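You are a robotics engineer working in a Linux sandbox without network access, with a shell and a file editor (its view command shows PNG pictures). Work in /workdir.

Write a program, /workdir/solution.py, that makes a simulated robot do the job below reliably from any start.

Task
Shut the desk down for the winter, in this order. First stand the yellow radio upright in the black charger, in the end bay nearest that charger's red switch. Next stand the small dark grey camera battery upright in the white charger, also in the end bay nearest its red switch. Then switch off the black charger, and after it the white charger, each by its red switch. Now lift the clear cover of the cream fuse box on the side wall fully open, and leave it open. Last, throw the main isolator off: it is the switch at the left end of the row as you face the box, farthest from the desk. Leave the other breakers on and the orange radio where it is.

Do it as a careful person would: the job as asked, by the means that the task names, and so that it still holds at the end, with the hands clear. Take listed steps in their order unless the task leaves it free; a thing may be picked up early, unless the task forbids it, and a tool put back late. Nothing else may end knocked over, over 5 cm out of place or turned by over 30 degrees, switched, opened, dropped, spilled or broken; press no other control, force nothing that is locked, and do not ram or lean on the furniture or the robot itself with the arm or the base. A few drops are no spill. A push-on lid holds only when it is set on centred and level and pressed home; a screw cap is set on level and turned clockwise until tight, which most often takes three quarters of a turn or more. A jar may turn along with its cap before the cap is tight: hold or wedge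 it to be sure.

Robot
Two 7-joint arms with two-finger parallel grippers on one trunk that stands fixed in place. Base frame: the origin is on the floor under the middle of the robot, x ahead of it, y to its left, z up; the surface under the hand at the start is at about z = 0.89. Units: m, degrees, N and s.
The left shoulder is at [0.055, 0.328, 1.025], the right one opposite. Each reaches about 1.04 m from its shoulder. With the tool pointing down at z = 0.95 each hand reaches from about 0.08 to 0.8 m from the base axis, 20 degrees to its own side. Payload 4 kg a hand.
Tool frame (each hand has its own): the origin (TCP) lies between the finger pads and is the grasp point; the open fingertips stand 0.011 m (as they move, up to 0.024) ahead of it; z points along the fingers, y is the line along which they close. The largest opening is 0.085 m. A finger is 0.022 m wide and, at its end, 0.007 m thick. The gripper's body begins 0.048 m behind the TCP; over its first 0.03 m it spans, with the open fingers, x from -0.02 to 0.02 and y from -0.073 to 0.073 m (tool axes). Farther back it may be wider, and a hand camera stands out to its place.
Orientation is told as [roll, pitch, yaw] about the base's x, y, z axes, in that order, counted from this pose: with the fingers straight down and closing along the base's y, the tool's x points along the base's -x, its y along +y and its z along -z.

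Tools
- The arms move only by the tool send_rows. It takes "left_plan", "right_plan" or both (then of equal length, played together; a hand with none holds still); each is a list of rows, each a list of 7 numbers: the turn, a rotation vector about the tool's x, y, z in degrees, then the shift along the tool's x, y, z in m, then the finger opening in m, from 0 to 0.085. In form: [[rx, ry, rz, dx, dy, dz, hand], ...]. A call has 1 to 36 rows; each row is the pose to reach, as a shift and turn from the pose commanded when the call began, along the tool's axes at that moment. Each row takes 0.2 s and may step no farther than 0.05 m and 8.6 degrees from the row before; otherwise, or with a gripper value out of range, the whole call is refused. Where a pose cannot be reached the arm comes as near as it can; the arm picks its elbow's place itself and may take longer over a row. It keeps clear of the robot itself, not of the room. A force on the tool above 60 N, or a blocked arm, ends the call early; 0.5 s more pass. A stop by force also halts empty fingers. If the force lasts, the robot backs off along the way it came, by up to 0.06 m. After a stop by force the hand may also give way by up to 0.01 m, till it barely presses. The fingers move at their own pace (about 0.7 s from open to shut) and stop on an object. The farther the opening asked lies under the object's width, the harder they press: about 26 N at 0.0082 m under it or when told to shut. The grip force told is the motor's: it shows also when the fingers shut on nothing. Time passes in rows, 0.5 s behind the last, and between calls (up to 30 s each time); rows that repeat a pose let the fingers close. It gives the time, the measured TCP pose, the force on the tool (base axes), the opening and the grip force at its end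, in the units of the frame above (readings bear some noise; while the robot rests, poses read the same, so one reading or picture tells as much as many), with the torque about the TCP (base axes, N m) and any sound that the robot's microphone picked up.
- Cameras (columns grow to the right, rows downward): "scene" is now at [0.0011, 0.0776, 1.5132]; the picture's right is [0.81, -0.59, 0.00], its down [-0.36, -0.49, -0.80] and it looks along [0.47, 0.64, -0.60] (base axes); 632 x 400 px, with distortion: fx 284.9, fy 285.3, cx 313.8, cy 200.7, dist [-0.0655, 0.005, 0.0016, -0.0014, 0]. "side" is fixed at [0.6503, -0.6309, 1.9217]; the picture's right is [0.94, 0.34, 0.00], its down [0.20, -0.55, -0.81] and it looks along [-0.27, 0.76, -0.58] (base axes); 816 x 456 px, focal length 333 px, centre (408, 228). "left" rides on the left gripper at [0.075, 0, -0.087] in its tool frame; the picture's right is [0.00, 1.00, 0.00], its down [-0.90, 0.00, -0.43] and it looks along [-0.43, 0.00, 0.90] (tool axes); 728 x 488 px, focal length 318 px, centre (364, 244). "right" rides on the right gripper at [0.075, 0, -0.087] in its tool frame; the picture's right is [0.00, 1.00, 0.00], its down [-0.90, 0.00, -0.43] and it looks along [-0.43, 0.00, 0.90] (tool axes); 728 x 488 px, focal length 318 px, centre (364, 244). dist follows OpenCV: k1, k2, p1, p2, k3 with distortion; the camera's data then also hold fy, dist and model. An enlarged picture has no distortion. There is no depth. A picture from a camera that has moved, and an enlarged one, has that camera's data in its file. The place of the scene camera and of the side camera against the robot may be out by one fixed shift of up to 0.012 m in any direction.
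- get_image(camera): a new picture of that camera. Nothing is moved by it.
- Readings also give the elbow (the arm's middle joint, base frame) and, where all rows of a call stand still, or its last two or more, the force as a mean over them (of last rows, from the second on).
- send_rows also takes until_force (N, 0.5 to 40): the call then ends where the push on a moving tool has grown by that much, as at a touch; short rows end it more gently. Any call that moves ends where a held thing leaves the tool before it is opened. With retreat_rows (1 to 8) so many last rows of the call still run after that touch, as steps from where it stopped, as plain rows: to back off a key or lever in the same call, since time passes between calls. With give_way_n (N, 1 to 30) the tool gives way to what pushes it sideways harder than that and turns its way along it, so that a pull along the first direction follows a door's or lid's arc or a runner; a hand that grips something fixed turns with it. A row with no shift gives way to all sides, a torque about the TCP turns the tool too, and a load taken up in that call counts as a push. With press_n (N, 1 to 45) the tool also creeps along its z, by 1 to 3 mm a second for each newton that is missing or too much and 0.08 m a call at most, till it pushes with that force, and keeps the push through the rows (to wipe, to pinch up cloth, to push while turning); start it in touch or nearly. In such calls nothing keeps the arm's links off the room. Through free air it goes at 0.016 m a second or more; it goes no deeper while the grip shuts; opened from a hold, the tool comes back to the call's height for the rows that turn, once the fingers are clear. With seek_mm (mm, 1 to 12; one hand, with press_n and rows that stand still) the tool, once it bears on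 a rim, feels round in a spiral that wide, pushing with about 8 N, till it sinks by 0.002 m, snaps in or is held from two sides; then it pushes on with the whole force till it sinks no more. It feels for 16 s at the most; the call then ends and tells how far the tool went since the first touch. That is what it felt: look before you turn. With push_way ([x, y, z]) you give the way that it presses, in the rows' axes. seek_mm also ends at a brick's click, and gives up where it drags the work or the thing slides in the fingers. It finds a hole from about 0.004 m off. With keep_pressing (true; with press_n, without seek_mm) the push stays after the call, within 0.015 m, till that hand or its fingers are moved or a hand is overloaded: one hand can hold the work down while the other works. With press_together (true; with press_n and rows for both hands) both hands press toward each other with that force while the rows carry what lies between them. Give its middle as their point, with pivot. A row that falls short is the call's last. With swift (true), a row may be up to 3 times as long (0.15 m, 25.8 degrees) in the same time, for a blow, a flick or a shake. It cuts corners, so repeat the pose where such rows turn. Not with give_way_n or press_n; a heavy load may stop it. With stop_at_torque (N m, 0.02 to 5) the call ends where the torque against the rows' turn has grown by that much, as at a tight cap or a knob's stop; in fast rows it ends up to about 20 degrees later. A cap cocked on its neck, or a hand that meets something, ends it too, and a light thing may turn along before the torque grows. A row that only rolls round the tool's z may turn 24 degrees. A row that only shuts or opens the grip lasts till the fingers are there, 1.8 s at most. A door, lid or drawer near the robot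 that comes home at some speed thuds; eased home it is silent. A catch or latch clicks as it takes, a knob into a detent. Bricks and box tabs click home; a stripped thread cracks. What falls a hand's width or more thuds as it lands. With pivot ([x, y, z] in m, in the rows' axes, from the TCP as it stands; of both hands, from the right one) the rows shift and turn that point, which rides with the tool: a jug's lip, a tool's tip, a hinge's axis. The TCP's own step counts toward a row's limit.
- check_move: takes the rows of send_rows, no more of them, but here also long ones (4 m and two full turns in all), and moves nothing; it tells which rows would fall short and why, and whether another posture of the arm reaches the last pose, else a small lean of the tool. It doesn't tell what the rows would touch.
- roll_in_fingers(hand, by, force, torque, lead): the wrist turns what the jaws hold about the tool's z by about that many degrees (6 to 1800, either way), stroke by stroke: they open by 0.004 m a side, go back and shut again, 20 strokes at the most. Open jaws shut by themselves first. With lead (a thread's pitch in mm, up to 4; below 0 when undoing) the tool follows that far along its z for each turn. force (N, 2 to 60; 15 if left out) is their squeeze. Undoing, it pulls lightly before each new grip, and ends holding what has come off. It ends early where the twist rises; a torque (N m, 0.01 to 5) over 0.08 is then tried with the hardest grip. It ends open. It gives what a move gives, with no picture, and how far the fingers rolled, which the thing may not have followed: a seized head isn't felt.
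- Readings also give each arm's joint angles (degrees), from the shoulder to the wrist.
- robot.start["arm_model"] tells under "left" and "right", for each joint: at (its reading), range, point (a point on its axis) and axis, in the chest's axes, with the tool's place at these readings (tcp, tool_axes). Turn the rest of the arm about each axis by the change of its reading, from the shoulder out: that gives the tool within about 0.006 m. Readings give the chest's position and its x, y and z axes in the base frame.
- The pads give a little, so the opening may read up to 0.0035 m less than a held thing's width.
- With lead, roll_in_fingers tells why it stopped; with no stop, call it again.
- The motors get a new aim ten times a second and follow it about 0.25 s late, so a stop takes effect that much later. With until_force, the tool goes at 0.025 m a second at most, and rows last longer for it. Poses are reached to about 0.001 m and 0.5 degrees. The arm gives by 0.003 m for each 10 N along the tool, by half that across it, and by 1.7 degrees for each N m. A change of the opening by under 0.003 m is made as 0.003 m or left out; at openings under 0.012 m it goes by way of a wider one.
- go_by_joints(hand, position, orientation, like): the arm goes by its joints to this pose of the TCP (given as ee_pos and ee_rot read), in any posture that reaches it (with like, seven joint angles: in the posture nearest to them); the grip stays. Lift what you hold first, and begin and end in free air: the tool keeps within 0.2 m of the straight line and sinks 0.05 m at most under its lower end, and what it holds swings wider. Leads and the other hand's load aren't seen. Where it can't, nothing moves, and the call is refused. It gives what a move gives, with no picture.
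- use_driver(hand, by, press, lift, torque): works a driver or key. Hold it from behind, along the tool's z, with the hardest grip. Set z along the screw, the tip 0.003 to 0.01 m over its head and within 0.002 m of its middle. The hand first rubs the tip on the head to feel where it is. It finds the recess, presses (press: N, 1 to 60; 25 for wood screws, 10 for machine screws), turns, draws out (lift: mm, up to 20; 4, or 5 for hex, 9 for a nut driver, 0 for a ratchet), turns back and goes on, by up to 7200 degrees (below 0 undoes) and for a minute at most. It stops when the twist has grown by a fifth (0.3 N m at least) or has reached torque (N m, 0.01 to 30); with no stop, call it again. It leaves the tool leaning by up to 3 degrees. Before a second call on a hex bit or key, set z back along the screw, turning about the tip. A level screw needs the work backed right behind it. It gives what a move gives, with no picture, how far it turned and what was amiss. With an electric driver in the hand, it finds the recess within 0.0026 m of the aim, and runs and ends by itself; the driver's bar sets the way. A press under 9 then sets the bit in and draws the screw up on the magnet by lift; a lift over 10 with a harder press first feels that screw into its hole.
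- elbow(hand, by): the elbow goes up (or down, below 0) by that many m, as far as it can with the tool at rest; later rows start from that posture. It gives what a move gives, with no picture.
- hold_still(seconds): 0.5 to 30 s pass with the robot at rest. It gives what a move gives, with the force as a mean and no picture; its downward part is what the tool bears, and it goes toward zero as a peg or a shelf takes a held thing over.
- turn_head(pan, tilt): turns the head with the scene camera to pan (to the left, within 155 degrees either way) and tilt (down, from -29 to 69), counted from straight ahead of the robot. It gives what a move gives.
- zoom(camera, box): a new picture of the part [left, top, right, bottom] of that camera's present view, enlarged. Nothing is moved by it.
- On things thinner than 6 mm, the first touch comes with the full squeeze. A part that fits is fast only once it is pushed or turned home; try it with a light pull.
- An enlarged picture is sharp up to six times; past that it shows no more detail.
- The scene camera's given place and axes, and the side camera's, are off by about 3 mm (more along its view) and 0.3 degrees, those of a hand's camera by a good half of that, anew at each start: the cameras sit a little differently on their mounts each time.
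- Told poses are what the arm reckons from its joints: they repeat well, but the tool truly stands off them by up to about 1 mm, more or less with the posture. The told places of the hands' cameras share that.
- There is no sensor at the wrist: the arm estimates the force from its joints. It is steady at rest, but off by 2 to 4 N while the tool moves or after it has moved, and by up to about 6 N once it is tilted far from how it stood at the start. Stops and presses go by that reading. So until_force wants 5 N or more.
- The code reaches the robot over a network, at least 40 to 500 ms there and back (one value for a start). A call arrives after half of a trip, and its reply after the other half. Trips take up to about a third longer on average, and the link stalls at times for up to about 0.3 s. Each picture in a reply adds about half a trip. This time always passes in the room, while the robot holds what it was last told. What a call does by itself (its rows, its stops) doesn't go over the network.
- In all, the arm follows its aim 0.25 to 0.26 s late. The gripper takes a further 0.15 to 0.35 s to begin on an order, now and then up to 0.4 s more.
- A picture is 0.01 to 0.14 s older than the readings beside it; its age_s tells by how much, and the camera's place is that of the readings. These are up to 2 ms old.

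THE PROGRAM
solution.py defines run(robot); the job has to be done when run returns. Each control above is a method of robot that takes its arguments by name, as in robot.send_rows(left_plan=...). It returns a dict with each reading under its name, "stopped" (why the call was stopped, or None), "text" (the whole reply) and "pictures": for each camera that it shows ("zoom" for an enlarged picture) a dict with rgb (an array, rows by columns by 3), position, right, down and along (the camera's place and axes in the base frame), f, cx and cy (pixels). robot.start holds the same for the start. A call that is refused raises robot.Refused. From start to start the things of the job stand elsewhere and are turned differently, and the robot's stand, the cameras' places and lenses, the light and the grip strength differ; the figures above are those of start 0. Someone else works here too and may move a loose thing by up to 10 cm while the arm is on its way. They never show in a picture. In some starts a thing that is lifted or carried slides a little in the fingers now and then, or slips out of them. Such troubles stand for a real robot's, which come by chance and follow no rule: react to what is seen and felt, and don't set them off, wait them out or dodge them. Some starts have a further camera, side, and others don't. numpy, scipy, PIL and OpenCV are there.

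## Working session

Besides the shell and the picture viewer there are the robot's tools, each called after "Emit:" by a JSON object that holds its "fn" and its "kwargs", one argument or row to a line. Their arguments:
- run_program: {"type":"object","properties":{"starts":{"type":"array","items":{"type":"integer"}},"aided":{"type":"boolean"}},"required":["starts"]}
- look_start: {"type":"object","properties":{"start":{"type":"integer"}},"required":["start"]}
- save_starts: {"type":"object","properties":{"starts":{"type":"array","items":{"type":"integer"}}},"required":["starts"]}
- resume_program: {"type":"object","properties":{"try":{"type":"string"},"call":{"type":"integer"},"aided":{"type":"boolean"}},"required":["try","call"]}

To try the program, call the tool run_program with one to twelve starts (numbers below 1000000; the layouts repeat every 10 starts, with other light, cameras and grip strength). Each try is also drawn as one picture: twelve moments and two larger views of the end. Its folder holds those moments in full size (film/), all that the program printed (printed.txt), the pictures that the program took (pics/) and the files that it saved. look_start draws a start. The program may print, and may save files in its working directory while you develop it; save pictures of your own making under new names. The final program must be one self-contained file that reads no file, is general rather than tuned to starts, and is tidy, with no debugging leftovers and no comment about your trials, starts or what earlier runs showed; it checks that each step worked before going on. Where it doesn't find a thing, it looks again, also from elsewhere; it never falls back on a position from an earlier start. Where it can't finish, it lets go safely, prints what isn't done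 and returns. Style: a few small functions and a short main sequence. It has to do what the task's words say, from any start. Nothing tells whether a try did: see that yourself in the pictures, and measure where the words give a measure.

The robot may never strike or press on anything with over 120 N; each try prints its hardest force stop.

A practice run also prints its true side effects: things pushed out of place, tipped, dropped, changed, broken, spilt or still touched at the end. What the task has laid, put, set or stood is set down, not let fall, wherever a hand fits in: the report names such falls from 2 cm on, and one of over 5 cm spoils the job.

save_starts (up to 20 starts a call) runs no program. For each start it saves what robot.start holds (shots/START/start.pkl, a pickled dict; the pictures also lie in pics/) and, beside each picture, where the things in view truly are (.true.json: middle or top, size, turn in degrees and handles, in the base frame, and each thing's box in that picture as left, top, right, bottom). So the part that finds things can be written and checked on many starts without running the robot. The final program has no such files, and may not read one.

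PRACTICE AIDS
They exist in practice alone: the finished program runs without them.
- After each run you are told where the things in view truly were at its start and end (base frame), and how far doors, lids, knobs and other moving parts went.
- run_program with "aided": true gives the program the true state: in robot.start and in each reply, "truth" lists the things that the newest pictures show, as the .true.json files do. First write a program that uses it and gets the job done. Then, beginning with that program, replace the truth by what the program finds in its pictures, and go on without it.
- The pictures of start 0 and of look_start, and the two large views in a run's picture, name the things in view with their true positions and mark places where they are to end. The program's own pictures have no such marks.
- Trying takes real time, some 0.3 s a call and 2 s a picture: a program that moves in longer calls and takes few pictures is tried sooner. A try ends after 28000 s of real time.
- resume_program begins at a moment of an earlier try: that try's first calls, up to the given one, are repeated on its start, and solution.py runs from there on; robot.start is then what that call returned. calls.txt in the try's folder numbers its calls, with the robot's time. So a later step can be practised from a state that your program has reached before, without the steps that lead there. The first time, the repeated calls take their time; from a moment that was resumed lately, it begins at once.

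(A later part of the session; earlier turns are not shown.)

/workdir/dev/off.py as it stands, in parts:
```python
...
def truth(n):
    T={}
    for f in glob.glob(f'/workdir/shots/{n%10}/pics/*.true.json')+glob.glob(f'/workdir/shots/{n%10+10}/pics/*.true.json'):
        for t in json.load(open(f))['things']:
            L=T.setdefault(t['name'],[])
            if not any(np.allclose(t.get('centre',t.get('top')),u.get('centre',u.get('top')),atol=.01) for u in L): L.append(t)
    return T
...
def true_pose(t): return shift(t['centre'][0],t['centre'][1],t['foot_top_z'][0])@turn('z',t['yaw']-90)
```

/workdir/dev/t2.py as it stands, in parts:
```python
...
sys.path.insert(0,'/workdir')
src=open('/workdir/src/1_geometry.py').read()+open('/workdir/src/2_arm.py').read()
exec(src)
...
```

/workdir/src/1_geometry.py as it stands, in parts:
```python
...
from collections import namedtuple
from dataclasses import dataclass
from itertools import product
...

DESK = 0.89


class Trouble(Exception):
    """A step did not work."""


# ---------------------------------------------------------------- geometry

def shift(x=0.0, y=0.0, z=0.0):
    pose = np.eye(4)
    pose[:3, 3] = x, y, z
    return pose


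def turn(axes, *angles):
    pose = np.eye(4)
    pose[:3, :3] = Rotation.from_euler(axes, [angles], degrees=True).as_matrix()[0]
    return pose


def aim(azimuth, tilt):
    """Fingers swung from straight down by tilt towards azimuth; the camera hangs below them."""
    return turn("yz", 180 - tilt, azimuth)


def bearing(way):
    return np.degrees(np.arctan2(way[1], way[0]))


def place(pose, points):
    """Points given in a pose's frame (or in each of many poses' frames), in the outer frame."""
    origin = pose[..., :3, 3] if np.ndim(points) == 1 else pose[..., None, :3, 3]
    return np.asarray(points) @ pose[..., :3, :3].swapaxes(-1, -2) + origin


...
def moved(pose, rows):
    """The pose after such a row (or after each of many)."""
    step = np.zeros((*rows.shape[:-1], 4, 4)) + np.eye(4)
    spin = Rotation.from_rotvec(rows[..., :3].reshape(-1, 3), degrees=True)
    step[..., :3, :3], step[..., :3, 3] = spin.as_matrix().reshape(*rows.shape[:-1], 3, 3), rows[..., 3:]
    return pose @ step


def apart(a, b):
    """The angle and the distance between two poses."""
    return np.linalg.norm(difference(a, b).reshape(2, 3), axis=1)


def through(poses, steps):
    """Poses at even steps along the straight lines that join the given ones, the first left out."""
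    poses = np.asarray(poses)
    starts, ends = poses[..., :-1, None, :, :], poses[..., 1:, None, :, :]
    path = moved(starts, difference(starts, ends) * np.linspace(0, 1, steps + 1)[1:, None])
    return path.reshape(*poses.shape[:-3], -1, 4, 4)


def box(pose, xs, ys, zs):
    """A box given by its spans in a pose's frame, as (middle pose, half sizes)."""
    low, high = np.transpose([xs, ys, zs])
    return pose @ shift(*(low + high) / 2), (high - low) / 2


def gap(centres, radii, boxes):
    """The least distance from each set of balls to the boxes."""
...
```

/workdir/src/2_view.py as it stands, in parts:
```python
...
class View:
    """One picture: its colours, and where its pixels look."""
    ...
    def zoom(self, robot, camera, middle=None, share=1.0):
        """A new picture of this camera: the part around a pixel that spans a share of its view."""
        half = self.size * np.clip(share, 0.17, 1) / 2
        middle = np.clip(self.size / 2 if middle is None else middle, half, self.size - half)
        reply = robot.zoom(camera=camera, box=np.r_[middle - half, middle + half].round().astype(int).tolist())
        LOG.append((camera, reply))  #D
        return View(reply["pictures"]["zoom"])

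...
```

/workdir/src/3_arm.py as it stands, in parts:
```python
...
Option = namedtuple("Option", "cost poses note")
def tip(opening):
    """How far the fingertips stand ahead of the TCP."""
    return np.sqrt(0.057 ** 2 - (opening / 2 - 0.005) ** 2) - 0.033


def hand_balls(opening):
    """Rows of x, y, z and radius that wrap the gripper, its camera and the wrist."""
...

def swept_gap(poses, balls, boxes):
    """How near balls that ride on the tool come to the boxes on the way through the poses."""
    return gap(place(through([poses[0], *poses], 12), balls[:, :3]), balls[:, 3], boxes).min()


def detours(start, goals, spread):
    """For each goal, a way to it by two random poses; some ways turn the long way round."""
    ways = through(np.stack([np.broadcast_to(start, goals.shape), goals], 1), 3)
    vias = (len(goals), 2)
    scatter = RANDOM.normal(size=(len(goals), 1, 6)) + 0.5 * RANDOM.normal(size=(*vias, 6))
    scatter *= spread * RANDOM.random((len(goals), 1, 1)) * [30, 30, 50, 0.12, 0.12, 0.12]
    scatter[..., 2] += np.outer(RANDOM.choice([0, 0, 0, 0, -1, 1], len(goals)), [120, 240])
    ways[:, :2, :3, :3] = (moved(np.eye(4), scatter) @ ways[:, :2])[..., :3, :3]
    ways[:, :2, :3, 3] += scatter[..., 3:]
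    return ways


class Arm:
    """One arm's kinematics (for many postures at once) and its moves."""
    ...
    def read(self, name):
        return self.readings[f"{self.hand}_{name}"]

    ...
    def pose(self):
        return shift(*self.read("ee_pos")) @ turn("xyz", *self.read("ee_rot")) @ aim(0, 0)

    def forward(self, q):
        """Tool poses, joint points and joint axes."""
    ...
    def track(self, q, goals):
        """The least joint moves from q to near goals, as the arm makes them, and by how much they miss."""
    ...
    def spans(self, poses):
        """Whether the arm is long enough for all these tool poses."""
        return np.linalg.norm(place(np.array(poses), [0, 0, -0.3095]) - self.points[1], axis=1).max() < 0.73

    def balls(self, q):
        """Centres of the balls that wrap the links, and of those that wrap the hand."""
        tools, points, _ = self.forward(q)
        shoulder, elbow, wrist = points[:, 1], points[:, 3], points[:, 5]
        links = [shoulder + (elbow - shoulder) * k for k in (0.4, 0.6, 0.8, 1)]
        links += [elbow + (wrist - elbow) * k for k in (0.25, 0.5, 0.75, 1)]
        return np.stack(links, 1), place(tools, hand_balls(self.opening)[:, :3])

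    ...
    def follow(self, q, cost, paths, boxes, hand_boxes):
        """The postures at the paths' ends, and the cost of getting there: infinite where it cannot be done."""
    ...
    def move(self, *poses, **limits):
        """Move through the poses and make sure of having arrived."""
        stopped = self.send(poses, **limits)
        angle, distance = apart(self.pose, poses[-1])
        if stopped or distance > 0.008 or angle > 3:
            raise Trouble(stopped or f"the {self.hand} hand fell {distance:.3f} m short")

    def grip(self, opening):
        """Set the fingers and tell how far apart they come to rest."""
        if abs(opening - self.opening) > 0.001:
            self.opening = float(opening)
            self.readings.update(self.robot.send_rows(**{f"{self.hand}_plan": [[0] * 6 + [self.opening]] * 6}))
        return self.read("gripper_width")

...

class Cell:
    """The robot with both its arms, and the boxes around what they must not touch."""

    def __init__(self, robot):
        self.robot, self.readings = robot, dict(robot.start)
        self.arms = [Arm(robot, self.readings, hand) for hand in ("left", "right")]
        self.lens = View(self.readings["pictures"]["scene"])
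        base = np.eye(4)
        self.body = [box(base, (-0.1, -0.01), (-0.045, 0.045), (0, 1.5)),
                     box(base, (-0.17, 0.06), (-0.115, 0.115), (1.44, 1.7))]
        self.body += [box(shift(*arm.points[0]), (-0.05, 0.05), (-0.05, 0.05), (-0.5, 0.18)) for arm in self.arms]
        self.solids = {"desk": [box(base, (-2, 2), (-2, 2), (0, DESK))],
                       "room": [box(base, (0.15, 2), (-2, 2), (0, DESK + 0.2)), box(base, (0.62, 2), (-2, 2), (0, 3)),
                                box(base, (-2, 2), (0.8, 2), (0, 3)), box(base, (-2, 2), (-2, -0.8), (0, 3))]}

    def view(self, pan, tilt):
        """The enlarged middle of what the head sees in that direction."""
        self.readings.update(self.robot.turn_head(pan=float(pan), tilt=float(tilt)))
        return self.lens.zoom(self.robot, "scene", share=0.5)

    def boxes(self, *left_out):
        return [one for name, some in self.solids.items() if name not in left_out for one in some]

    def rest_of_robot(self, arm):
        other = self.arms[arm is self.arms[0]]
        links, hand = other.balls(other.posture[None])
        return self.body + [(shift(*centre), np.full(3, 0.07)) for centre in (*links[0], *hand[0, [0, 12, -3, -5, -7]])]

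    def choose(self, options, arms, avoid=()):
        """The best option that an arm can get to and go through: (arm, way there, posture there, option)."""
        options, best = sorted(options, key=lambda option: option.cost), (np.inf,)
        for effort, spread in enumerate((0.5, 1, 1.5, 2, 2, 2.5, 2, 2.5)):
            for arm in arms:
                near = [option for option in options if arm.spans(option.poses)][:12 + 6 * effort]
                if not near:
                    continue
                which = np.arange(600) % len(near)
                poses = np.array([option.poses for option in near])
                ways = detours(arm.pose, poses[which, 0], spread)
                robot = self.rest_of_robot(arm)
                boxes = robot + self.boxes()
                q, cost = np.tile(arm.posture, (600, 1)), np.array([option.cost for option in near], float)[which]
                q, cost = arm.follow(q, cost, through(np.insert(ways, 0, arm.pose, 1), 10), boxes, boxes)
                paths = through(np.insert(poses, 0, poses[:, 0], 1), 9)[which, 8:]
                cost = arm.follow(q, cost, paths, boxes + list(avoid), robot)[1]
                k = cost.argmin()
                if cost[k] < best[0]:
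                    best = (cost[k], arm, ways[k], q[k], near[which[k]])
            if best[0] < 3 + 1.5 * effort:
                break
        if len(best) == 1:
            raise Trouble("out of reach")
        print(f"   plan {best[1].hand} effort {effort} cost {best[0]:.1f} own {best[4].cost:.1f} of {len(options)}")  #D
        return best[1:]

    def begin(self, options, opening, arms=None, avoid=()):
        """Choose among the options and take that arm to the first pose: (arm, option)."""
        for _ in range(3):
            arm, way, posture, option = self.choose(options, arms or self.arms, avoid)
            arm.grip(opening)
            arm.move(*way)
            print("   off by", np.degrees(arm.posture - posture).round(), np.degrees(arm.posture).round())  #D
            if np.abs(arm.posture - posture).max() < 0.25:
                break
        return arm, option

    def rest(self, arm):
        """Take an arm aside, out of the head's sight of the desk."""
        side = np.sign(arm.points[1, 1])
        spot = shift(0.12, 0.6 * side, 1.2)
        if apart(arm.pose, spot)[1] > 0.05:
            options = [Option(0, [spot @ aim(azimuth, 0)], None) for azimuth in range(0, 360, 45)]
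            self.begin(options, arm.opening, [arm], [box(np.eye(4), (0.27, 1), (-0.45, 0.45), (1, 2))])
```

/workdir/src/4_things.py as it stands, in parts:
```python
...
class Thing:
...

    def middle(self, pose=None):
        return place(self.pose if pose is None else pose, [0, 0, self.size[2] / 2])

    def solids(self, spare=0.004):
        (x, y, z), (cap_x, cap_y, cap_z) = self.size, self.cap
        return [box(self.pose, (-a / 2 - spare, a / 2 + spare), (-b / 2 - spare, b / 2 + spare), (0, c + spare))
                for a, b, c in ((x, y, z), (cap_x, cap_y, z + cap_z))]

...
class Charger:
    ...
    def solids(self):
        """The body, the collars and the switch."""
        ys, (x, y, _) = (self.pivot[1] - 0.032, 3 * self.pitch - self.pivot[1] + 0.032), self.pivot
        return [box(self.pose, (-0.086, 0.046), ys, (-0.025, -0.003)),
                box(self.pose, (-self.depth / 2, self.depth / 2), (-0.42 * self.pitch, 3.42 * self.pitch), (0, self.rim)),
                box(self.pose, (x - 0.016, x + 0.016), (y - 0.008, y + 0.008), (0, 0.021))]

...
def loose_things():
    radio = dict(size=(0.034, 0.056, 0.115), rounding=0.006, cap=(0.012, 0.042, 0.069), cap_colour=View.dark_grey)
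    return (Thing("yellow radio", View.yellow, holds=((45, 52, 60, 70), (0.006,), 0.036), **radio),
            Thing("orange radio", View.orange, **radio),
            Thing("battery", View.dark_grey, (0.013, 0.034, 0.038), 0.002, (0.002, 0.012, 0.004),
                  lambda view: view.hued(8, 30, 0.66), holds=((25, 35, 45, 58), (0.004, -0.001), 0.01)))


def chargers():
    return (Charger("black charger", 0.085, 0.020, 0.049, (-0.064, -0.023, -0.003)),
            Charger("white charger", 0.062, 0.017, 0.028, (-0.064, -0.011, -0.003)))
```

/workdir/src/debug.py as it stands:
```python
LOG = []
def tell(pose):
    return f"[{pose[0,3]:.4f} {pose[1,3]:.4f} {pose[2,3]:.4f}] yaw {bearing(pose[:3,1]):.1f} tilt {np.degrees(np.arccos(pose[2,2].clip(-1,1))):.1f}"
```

View /workdir/v/a.png

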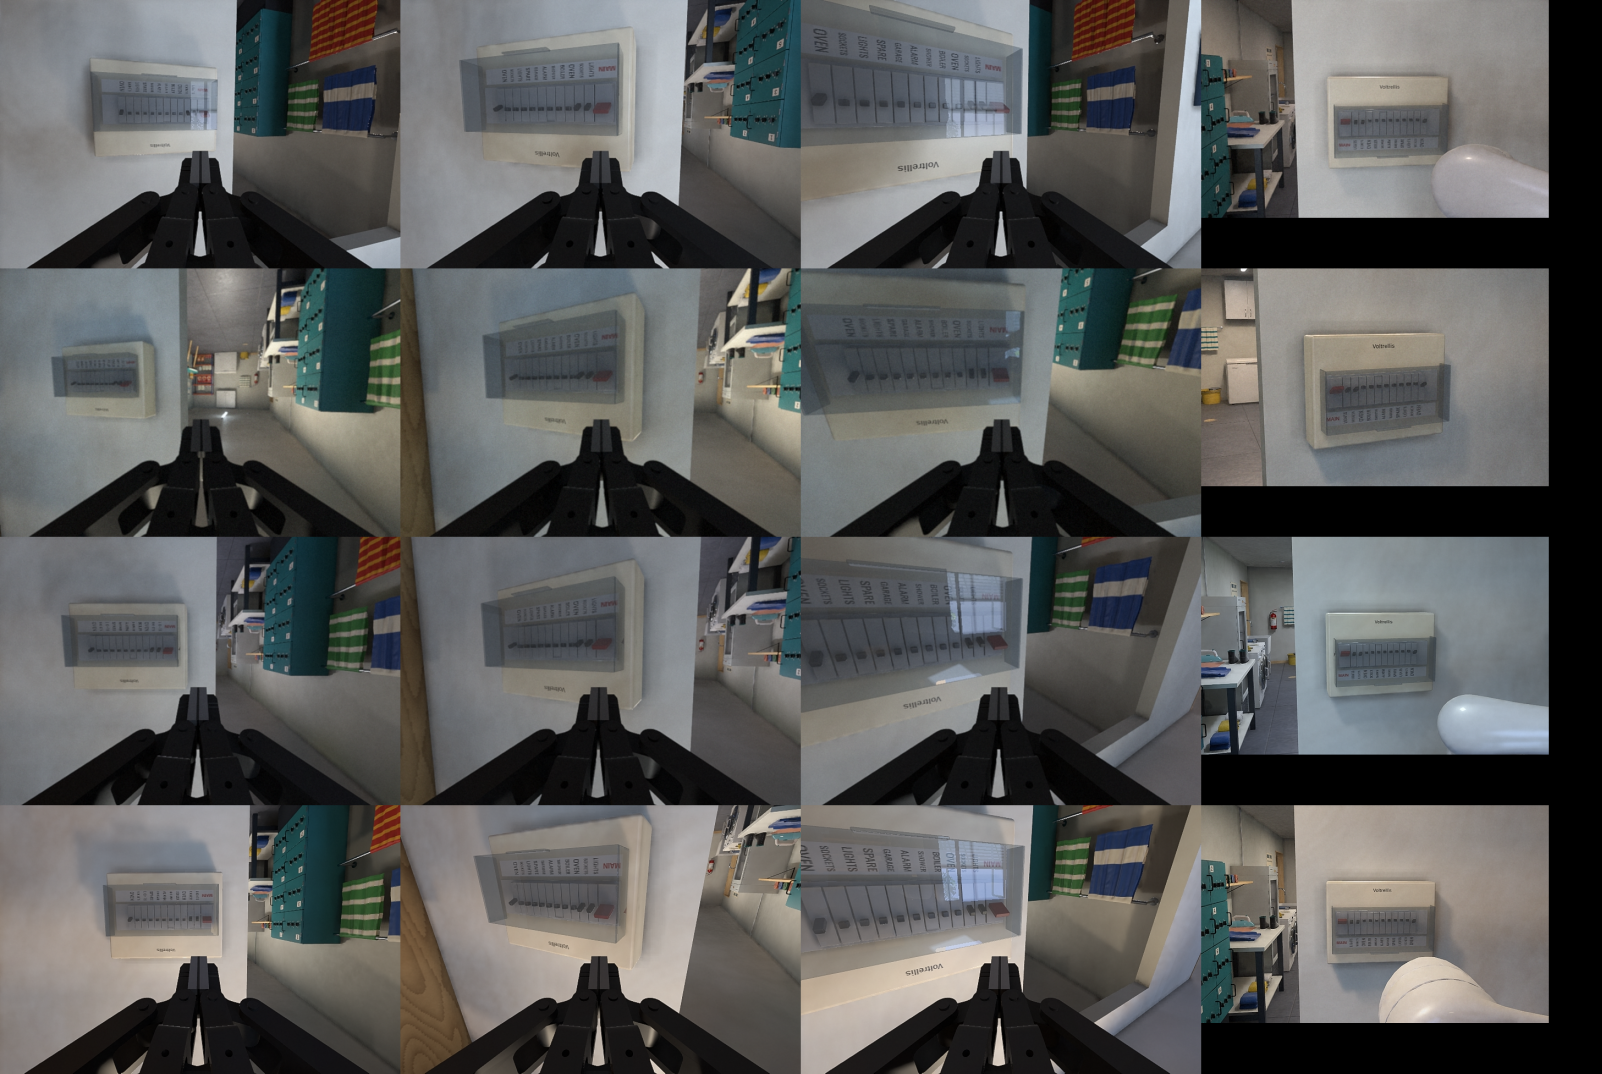

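```bash
cd /workdir; python3 - <<'EOF'
import re
p='src/3_arm.py'; s=open(p).read()
i=s.index('class Cell:')
s=s[:i]+'''class Cell:
    """The robot with both its arms, and what they must not touch."""

    def __init__(self, robot, things):
        self.robot, self.readings, self.things = robot, dict(robot.start), list(things)
        self.arms = [Arm(robot, self.readings, hand) for hand in ("left", "right")]
        self.lens = View(self.readings["pictures"]["scene"])
        self.body = [box(BASE, (-0.1, -0.01), (-0.045, 0.045), (0, 1.5)),
                     box(BASE, (-0.17, 0.06), (-0.115, 0.115), (1.44, 1.7))]
        self.body += [box(shift(*arm.points[0]), (-0.05, 0.05), (-0.05, 0.05), (-0.5, 0.18)) for arm in self.arms]
        self.desk = [box(BASE, ALL, ALL, (0, DESK))]
        self.room = [box(BASE, (0.15, 2), ALL, (0, DESK + 0.2)), box(BASE, (0.62, 2), ALL, ALL),
                     box(BASE, ALL, (0.8, 2), ALL), box(BASE, ALL, (-2, -0.8), ALL)]

    def view(self, pan, tilt):
        """The enlarged middle of what the head sees in that direction."""
        self.readings.update(self.robot.turn_head(pan=float(pan), tilt=float(tilt)))
        return self.lens.zoom(self.robot, "scene", share=0.5)

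    def boxes(self, *left_out):
        known = [thing for thing in self.things if thing.pose is not None and thing not in left_out]
        return self.room + [solid for thing in known for solid in thing.solids()]

    def risk(self, poses, balls, *left_out):
        """A cost for how near balls that ride on the tool come to anything; infinite if they touch it."""
        centres = place(through(poses, 12), balls[:, :3])
        desk, room = (gap(centres, balls[:, 3], boxes).min() for boxes in (self.desk, self.boxes(*left_out)))
        return 4 * np.exp(-room / 0.012) if min(desk, room) > 0 else np.inf

    def rest_of_robot(self, arm):
        other = self.arms[arm is self.arms[0]]
        links, hand = other.balls(other.posture[None])
        return self.body + [(shift(*centre), np.full(3, 0.07)) for centre in (*links[0], *hand[0, [0, 12, -3, -5, -7]])]

    def choose(self, options, arms, avoid):
        """The best option that an arm can get to and go through: (arm, way there, posture there, option)."""
        options, best = sorted((one for one in options if one.cost < np.inf), key=lambda one: one.cost), (np.inf,)
        for effort, spread in enumerate((0.5, 1, 1.5, 2, 2, 2.5, 2, 2.5)):
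            for arm in arms:
                near = [option for option in options if arm.spans(option.poses)][:12 + 6 * effort]
                if not near:
                    continue
                which = np.arange(600) % len(near)
                poses = np.array([option.poses for option in near])
                ways = detours(arm.pose, poses[which, 0], spread)
                robot = self.rest_of_robot(arm)
                boxes = robot + self.desk + self.boxes()
                q, cost = np.tile(arm.posture, (600, 1)), np.array([option.cost for option in near], float)[which]
                q, cost = arm.follow(q, cost, through(np.insert(ways, 0, arm.pose, 1), 10), boxes, boxes)
                paths = through(np.insert(poses, 0, poses[:, 0], 1), 9)[which, 8:]
                cost = arm.follow(q, cost, paths, boxes + list(avoid), robot)[1]
                k = cost.argmin()
                if cost[k] < best[0]:
                    best = (cost[k], arm, ways[k], q[k], near[which[k]])
            if options and best[0] - options[0].cost < 3 + 1.5 * effort:
                break
        if len(best) == 1:
            raise OutOfReach("it is out of reach")
        print(f"   plan {best[1].hand} e{effort} cost {best[0]:.1f} own {best[4].cost:.1f}/{options[0].cost:.1f} of {len(options)}")  #D
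        return best[1:]

    def begin(self, options, opening, arms=None, avoid=()):
        """Choose among the options and take that arm to the first pose: (arm, the option's note)."""
        options = list(options)
        for _ in range(3):
            arm, way, posture, option = self.choose(options, arms or self.arms, avoid)
            arm.grip(opening)
            arm.move(*way)
            if np.abs(arm.posture - posture).max() > 0.1: print("   off by", np.degrees(arm.posture - posture).round())  #D
            if np.abs(arm.posture - posture).max() < 0.25:
                break
        return arm, option.note

    def rest(self):
        """Take the arms aside, out of the head's sight of the desk."""
        for arm in self.arms:
            spot = shift(0.12, 0.6 * np.sign(arm.points[1, 1]), 1.2)
            if apart(arm.pose, spot)[1] > 0.05:
                options = [Option(0, [spot @ aim(azimuth, 0)], None) for azimuth in range(0, 360, 45)]
                with suppress(OutOfReach):
                    self.begin(options, arm.opening, [arm], [box(BASE, (0.27, 1), (-0.45, 0.45), (1, 2))])


'''
i=s.index('def swept_gap'); j=s.index('def detours'); s=s[:i]+s[j:]
open(p,'w').write(s)
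p='src/1_geometry.py'; s=open(p).read()
s=s.replace('from dataclasses','from contextlib import suppress\nfrom dataclasses')
s=s.replace('DESK = 0.89\n','DESK = 0.89\nBASE = np.eye(4)\nALL = (-3, 3)\n')
s=s.replace('''    """A step did not work."""
''','''    """A step did not work."""


class OutOfReach(Trouble):
    """No arm can make the move."""
''')
open(p,'w').write(s)
EOF
cat > src/5_steps.py <<'EOF'
# ---------------------------------------------------------------- the steps

def keep_out(black, white):
    """The walls, the cabinet and the far part of the desk, placed by the chargers between them."""
    return [box(black.pose, (0.1, 2), ALL, ALL), box(black.pose, (-0.04, 2), (-0.17, 2), (0.325, 2)),
            box(black.pose, (-0.9, 2), (0.36, 2), ALL), box(white.pose, (-0.45, 2), (-2, -0.14), (-1, 0.2))]


def holds(thing):
    """Ways to take a thing by its narrow sides: (cost, the side that the hand comes from, the tool in its frame)."""
    tilts, reaches, bite = thing.holds
    for side, tilt, reach in product((0, 180), tilts, reaches):
        tips = turn("z", side) @ shift(reach, 0, thing.size[2] - bite) @ aim(0, tilt)
        yield (tilt - tilts[0]) / 15 + (reaches[0] - reach) * 200, side, tips @ shift(z=-tip(thing.size[1]))


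def route(thing, bay, side, hold, height):
    """The tool's way: look, take, lift, carry, pause before the bay, hover, seat and back off."""
    front = bay @ shift(-0.075, 0, 0.04)
    carried = shift(z=max(0, DESK + height - front[2, 3])) @ front
    poses = [thing.pose @ hold, shift(z=height) @ thing.pose @ hold]
    poses += [spot @ turn("z", -side) @ hold for spot in (carried, front, bay @ shift(z=0.033), bay)]
    return [poses[0] @ shift(z=-0.1), *poses, poses[-1] @ shift(z=-0.1)]


def transfers(cell, thing, bays):
    """The options for taking a thing to one of the bays."""
    width = thing.size[1]
    for bay, (cost, side, hold), height in product(bays, holds(thing), (0.015, 0.06, 0.21)):
        poses = route(thing, bay, side, hold, height)
        load = np.insert(place(np.linalg.inv(hold), thing.points()), 3, 0.004, 1)
        cost += 10 * height + cell.risk(poses[:2], hand_balls(width + 0.029), thing)
        cost += cell.risk(poses[2:5], np.r_[hand_balls(width), load], thing)
        cost += cell.risk(poses[4:], hand_balls(width + 0.016), thing)
        yield Option(cost, poses, (bay, side, hold, height))


def flicks(cell, charger):
    for azimuth, tilt in product((0, -20, 20, -40, 40, -60, 60), (25, 40, 50)):
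        poses = stroke(charger, aim(azimuth, tilt))
        cost = abs(azimuth) / 30 + (tilt - 25) / 20 + cell.risk(poses, hand_balls(0), charger)
        yield Option(cost, poses, aim(azimuth, tilt))


def stroke(charger, attitude):
    """The way of the shut fingers: look, come in behind the switch, draw it forward and lift off."""
    tips = place(attitude, list(product((-0.011, 0.011), (-0.007, 0.007), (tip(0),))))
    edge = tips[tips[:, 2] < tips[:, 2].min() + 0.001]
    edge = edge[edge[:, 0] < edge[:, 0].min() + 0.001].mean(0)
    frame = charger.pose @ shift(*charger.pivot) @ shift(*-edge)
    poses = [frame @ shift(x, 0, z) @ attitude for x, z in ((0.017, 0.01), (0.004, 0.013), (-0.007, 0.014), (-0.007, 0.05))]
    return [shift(z=0.03) @ poses[0] @ shift(z=-0.08), *poses]
EOF
python3 - <<'EOF'
p='/workdir/src/4_things.py'; s=open(p).read()
s=s.replace('''    def middle(self, pose=None):''','''    def points(self):
        x, y, z = self.size
        return np.array(list(product((-x / 2, x / 2), np.linspace(-y / 2, y / 2, 4), np.linspace(0, z, 4))))

    def middle(self, pose=None):''')
open(p,'w').write(s)
EOF
cat > dev/sim.py <<'EOF'
exec(open('/workdir/dev/off.py').read())
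import time,io,contextlib
STANDS={0:(0,0,0),4:(0,0,0),2:(-.1,-.1,0),5:(-.1,-.1,0),8:(0,-.1,0),3:(-.25,.15,45),6:(-.25,.15,45),7:(-.25,.15,45),9:(-.25,.15,45),1:(-.25,.05,45)}
def room(n): x,y,a=STANDS[n%10]; return np.linalg.inv(shift(x,y)@turn('z',a))
class Kin:
    """kinematic stand-in for the robot"""
    def __init__(s,n): s.start=pickle.load(open(f'/workdir/shots/{n}/start.pkl','rb'))
    def send_rows(s,**k):
        out={'stopped':None,'text':''}
        for arm in s.cell.arms:
            rows=k.get(arm.hand+'_plan')
            if rows:
                q=arm.posture[None]; p0=arm.pose
                for r in rows: q,_=arm.track(q,moved(p0,np.array(r[:6],float))[None])
                p=arm.forward(q)[0][0]@np.linalg.inv(aim(0,0))
                out.update({arm.hand+'_joint angles':np.degrees(q[0]),arm.hand+'_ee_pos':p[:3,3],arm.hand+'_ee_rot':Rotation.from_matrix(p[:3,:3]).as_euler('xyz',degrees=True),arm.hand+'_gripper_width':rows[-1][6]})
        return out
def world(n,jitter=None):
    r=Kin(n); yel,ora,bat=loose_things(); black,white=chargers(); cell=Cell(r,[yel,ora,bat,black,white]); r.cell=cell; R=room(n); T=truth(n)
    cell.rest()
    black.pose=R@shift(.698,.443,.915); white.pose=R@shift(.698,.077,.915); ora.pose=R@shift(.478,.52,.89)@turn('z',-90)
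    o=ora.pose[:2,3]; ts=T['beach radio']
    for t in ts:
        if np.linalg.norm(np.array(t['centre'][:2])-o)<.02: ora.pose=true_pose(t)
        else: yel.pose=true_pose(t)
    bat.pose=true_pose(T['camera battery'][0]) if 'camera battery' in T else R@shift(.45,.2,.89)
    cell.room=keep_out(black,white)
    return cell,yel,ora,bat,black,white,R
EOF
cat > dev/f1.py <<'EOF'
exec(open('/workdir/dev/sim.py').read())
for n in map(int,sys.argv[1:]):
    with contextlib.redirect_stdout(io.StringIO()): cell,yel,ora,bat,black,white,R=world(n)
    print('==',n,'yel',tell(np.linalg.inv(R)@yel.pose),'bat',tell(np.linalg.inv(R)@bat.pose),'ora',tell(np.linalg.inv(R)@ora.pose))
    for th,ch in((yel,black),(bat,white)):
        t=time.time()
        try:
            opts=list(transfers(cell,th,[ch.pose])); t1=time.time()-t
            arm,way,q,o=cell.choose(opts,cell.arms,()); print('     ',th.name,'side',o.note[1],'tilt',round(np.degrees(np.arccos(-o.note[2][2,2]))),'h',o.note[3],f'{t1:.1f} {time.time()-t:.1f}s')
        except Trouble as e: print('     ',th.name,e,sum(o.cost<np.inf for o in opts),f'{time.time()-t:.1f}s')
        th.pose=ch.pose
    for ch in(black,white):
        t=time.time()
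        try:
            arm,way,q,o=cell.choose(list(flicks(cell,ch)),cell.arms,()); print('     ',ch.name,'az',round(bearing(o.note[:3,2])),'tilt',round(np.degrees(np.arccos(-o.note[2,2]))),f'{time.time()-t:.1f}s')
        except Trouble as e: print('     ',ch.name,e)
EOF
export OMP_NUM_THREADS=1; (python3 dev/f1.py 0 1 2 3 4 > v/o1.txt 2>&1 &  python3 dev/f1.py 5 6 7 8 9 > v/o2.txt 2>&1; wait); cat v/o1.txt v/o2.txt | paste -sd' ' | sed 's/== /\n== /g; s/   plan/\n  plan/g; s/  */ /g'
```

```text
== 0 yel [0.4350 0.3080 0.8900] yaw -131.0 tilt 0.0 bat [0.2780 0.1900 0.8900] yaw 109.0 tilt 0.0 ora [0.4780 0.5200 0.8900] yaw -95.0 tilt 0.0 
 plan left e0 cost 5.0 own 2.9/2.9 of 6 yellow radio side 180 tilt 45 h 0.06 0.1 0.9s 
 plan left e1 cost 6.7 own 3.3/3.3 of 36 battery side 0 tilt 25 h 0.015 0.1 1.7s 
 plan left e0 cost 5.3 own 2.5/2.5 of 12 black charger az 0 tilt 25 0.7s 
 plan left e0 cost 3.4 own 1.0/1.0 of 14 white charger az 0 tilt 25 0.8s 
== 1 yel [0.2832 0.4743 0.8900] yaw 29.0 tilt 0.0 bat [0.3659 0.3321 0.8900] yaw -42.0 tilt 0.0 ora [0.4780 0.5200 0.8900] yaw 0.0 tilt 0.0 yellow radio it is out of reach 8 0.1s 
 plan right e2 cost 8.3 own 5.8/3.3 of 24 battery side 180 tilt 45 h 0.06 0.1 1.3s 
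 plan right e1 cost 5.3 own 2.7/2.5 of 12 black charger az 0 tilt 50 0.9s 
 plan right e0 cost 4.0 own 2.0/1.0 of 14 white charger az 20 tilt 25 0.3s 
== 2 yel [0.4670 0.3420 0.8900] yaw 97.0 tilt 0.0 bat [0.5190 0.0680 0.8900] yaw -167.0 tilt 0.0 ora [0.4780 0.5200 0.8900] yaw 0.0 tilt 0.0 
 plan left e0 cost 4.6 own 2.6/2.6 of 9 yellow radio side 0 tilt 45 h 0.06 0.1 0.9s 
 plan left e2 cost 8.8 own 4.2/3.9 of 18 battery side 180 tilt 25 h 0.015 0.1 2.5s 
 plan left e0 cost 4.9 own 2.6/2.5 of 12 black charger az 0 tilt 40 0.6s 
 plan left e0 cost 3.0 own 1.0/1.0 of 14 white charger az 0 tilt 25 0.9s 
== 3 yel [0.4896 0.2787 0.8900] yaw -42.0 tilt 0.0 bat [0.3581 0.2080 0.8900] yaw -8.0 tilt 0.0 ora [0.4776 0.5198 0.8900] yaw -95.0 tilt 0.0 
 plan right e1 cost 7.4 own 3.1/3.1 of 3 yellow radio side 180 tilt 45 h 0.06 0.0 1.2s 
 plan right e0 cost 6.0 own 3.5/3.3 of 36 battery side 180 tilt 25 h 0.015 0.1 0.8s 
 plan right e0 cost 5.1 own 2.6/2.5 of 12 black charger az 0 tilt 40 0.6s 
 plan right e0 cost 3.2 own 1.0/1.0 of 14 white charger az 0 tilt 25 0.4s 
== 4 yel [0.4670 0.2610 0.8900] yaw -116.0 tilt 0.0 bat [0.5170 0.3000 0.8900] yaw -92.0 tilt 0.0 ora [0.4780 0.5200 0.8900] yaw -95.0 tilt 0.0 
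 plan left e1 cost 7.7 own 3.5/3.5 of 4 yellow radio side 180 tilt 45 h 0.06 0.0 1.0s 
 plan left e0 cost 6.6 own 3.7/3.7 of 18 battery side 180 tilt 25 h 0.015 0.1 0.9s 
 plan left e0 cost 4.7 own 2.5/2.5 of 12 black charger az 0 tilt 25 0.7s 
 plan left e0 cost 3.5 own 1.0/1.0 of 14 white charger az 0 tilt 25 0.8s 
== 5 yel [0.3890 0.3360 0.8900] yaw 157.0 tilt 0.0 bat [0.4360 0.2300 0.8900] yaw -166.0 tilt 0.0 ora [0.4780 0.5200 0.8900] yaw 0.0 tilt 0.0 
 plan left e1 cost 6.1 own 2.6/2.6 of 9 yellow radio side 0 tilt 45 h 0.06 0.0 0.9s 
 plan left e1 cost 7.1 own 3.8/3.7 of 36 battery side 0 tilt 25 h 0.015 0.1 1.3s 
 plan left e0 cost 5.4 own 2.6/2.5 of 12 black charger az 0 tilt 40 0.5s 
 plan left e0 cost 3.3 own 1.0/1.0 of 14 white charger az 0 tilt 25 0.9s 
== 6 yel [0.3065 0.2808 0.8900] yaw -114.0 tilt 0.0 bat [0.3864 0.3918 0.8900] yaw 125.0 tilt 0.0 ora [0.4776 0.5198 0.8900] yaw -95.0 tilt 0.0 
 plan right e1 cost 5.6 own 3.0/2.9 of 6 yellow radio side 180 tilt 45 h 0.06 0.1 0.9s 
 plan right e1 cost 6.2 own 3.3/3.3 of 18 battery side 0 tilt 25 h 0.015 0.1 1.1s 
 plan right e0 cost 5.2 own 2.5/2.5 of 12 black charger az 0 tilt 25 0.6s 
 plan right e1 cost 3.8 own 2.0/1.0 of 14 white charger az 20 tilt 25 0.7s 
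== 7 yel [0.3235 0.3402 0.8900] yaw 128.0 tilt 0.0 bat [0.3949 0.1825 0.8900] yaw -17.0 tilt 0.0 ora [0.4776 0.5198 0.8900] yaw -95.0 tilt 0.0 
 plan right e1 cost 6.1 own 3.2/3.2 of 3 yellow radio side 0 tilt 45 h 0.015 0.1 1.1s 
 plan right e0 cost 6.3 own 3.7/3.5 of 30 battery side 180 tilt 25 h 0.015 0.1 0.5s 
 plan right e0 cost 4.8 own 2.5/2.5 of 12 black charger az 0 tilt 25 0.6s 
 plan right e0 cost 3.3 own 1.0/1.0 of 14 white charger az 0 tilt 25 0.3s 
== 8 yel [0.4050 0.2720 0.8900] yaw 161.0 tilt 0.0 bat [0.5640 0.1200 0.8900] yaw -159.0 tilt 0.0 ora [0.4780 0.5200 0.8900] yaw 0.0 tilt 0.0 
 plan left e2 cost 5.9 own 2.6/2.6 of 11 yellow radio side 0 tilt 45 h 0.06 0.0 1.1s 
 plan left e1 cost 7.9 own 5.0/5.0 of 21 battery side 180 tilt 25 h 0.06 0.1 1.5s 
 plan left e0 cost 4.3 own 2.6/2.5 of 12 black charger az 0 tilt 40 0.6s 
 plan left e0 cost 3.3 own 1.0/1.0 of 14 white charger az 0 tilt 25 0.8s 
== 9 yel [0.3517 0.4279 0.8900] yaw 89.0 tilt 0.0 bat [0.4458 0.0397 0.8900] yaw 175.0 tilt 0.0 ora [0.4776 0.5198 0.8900] yaw -95.0 tilt 0.0 
 plan right e1 cost 7.5 own 4.4/4.4 of 1 yellow radio side 0 tilt 45 h 0.21 0.0 0.6s 
 plan right e0 cost 6.7 own 3.8/3.7 of 18 battery side 180 tilt 25 h 0.06 0.1 0.3s 
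 plan right e0 cost 5.4 own 2.5/2.5 of 12 black charger az 0 tilt 25 0.3s 
 plan right e1 cost 3.5 own 1.0/1.0 of 14 white charger az 0 tilt 25 0.5s
```

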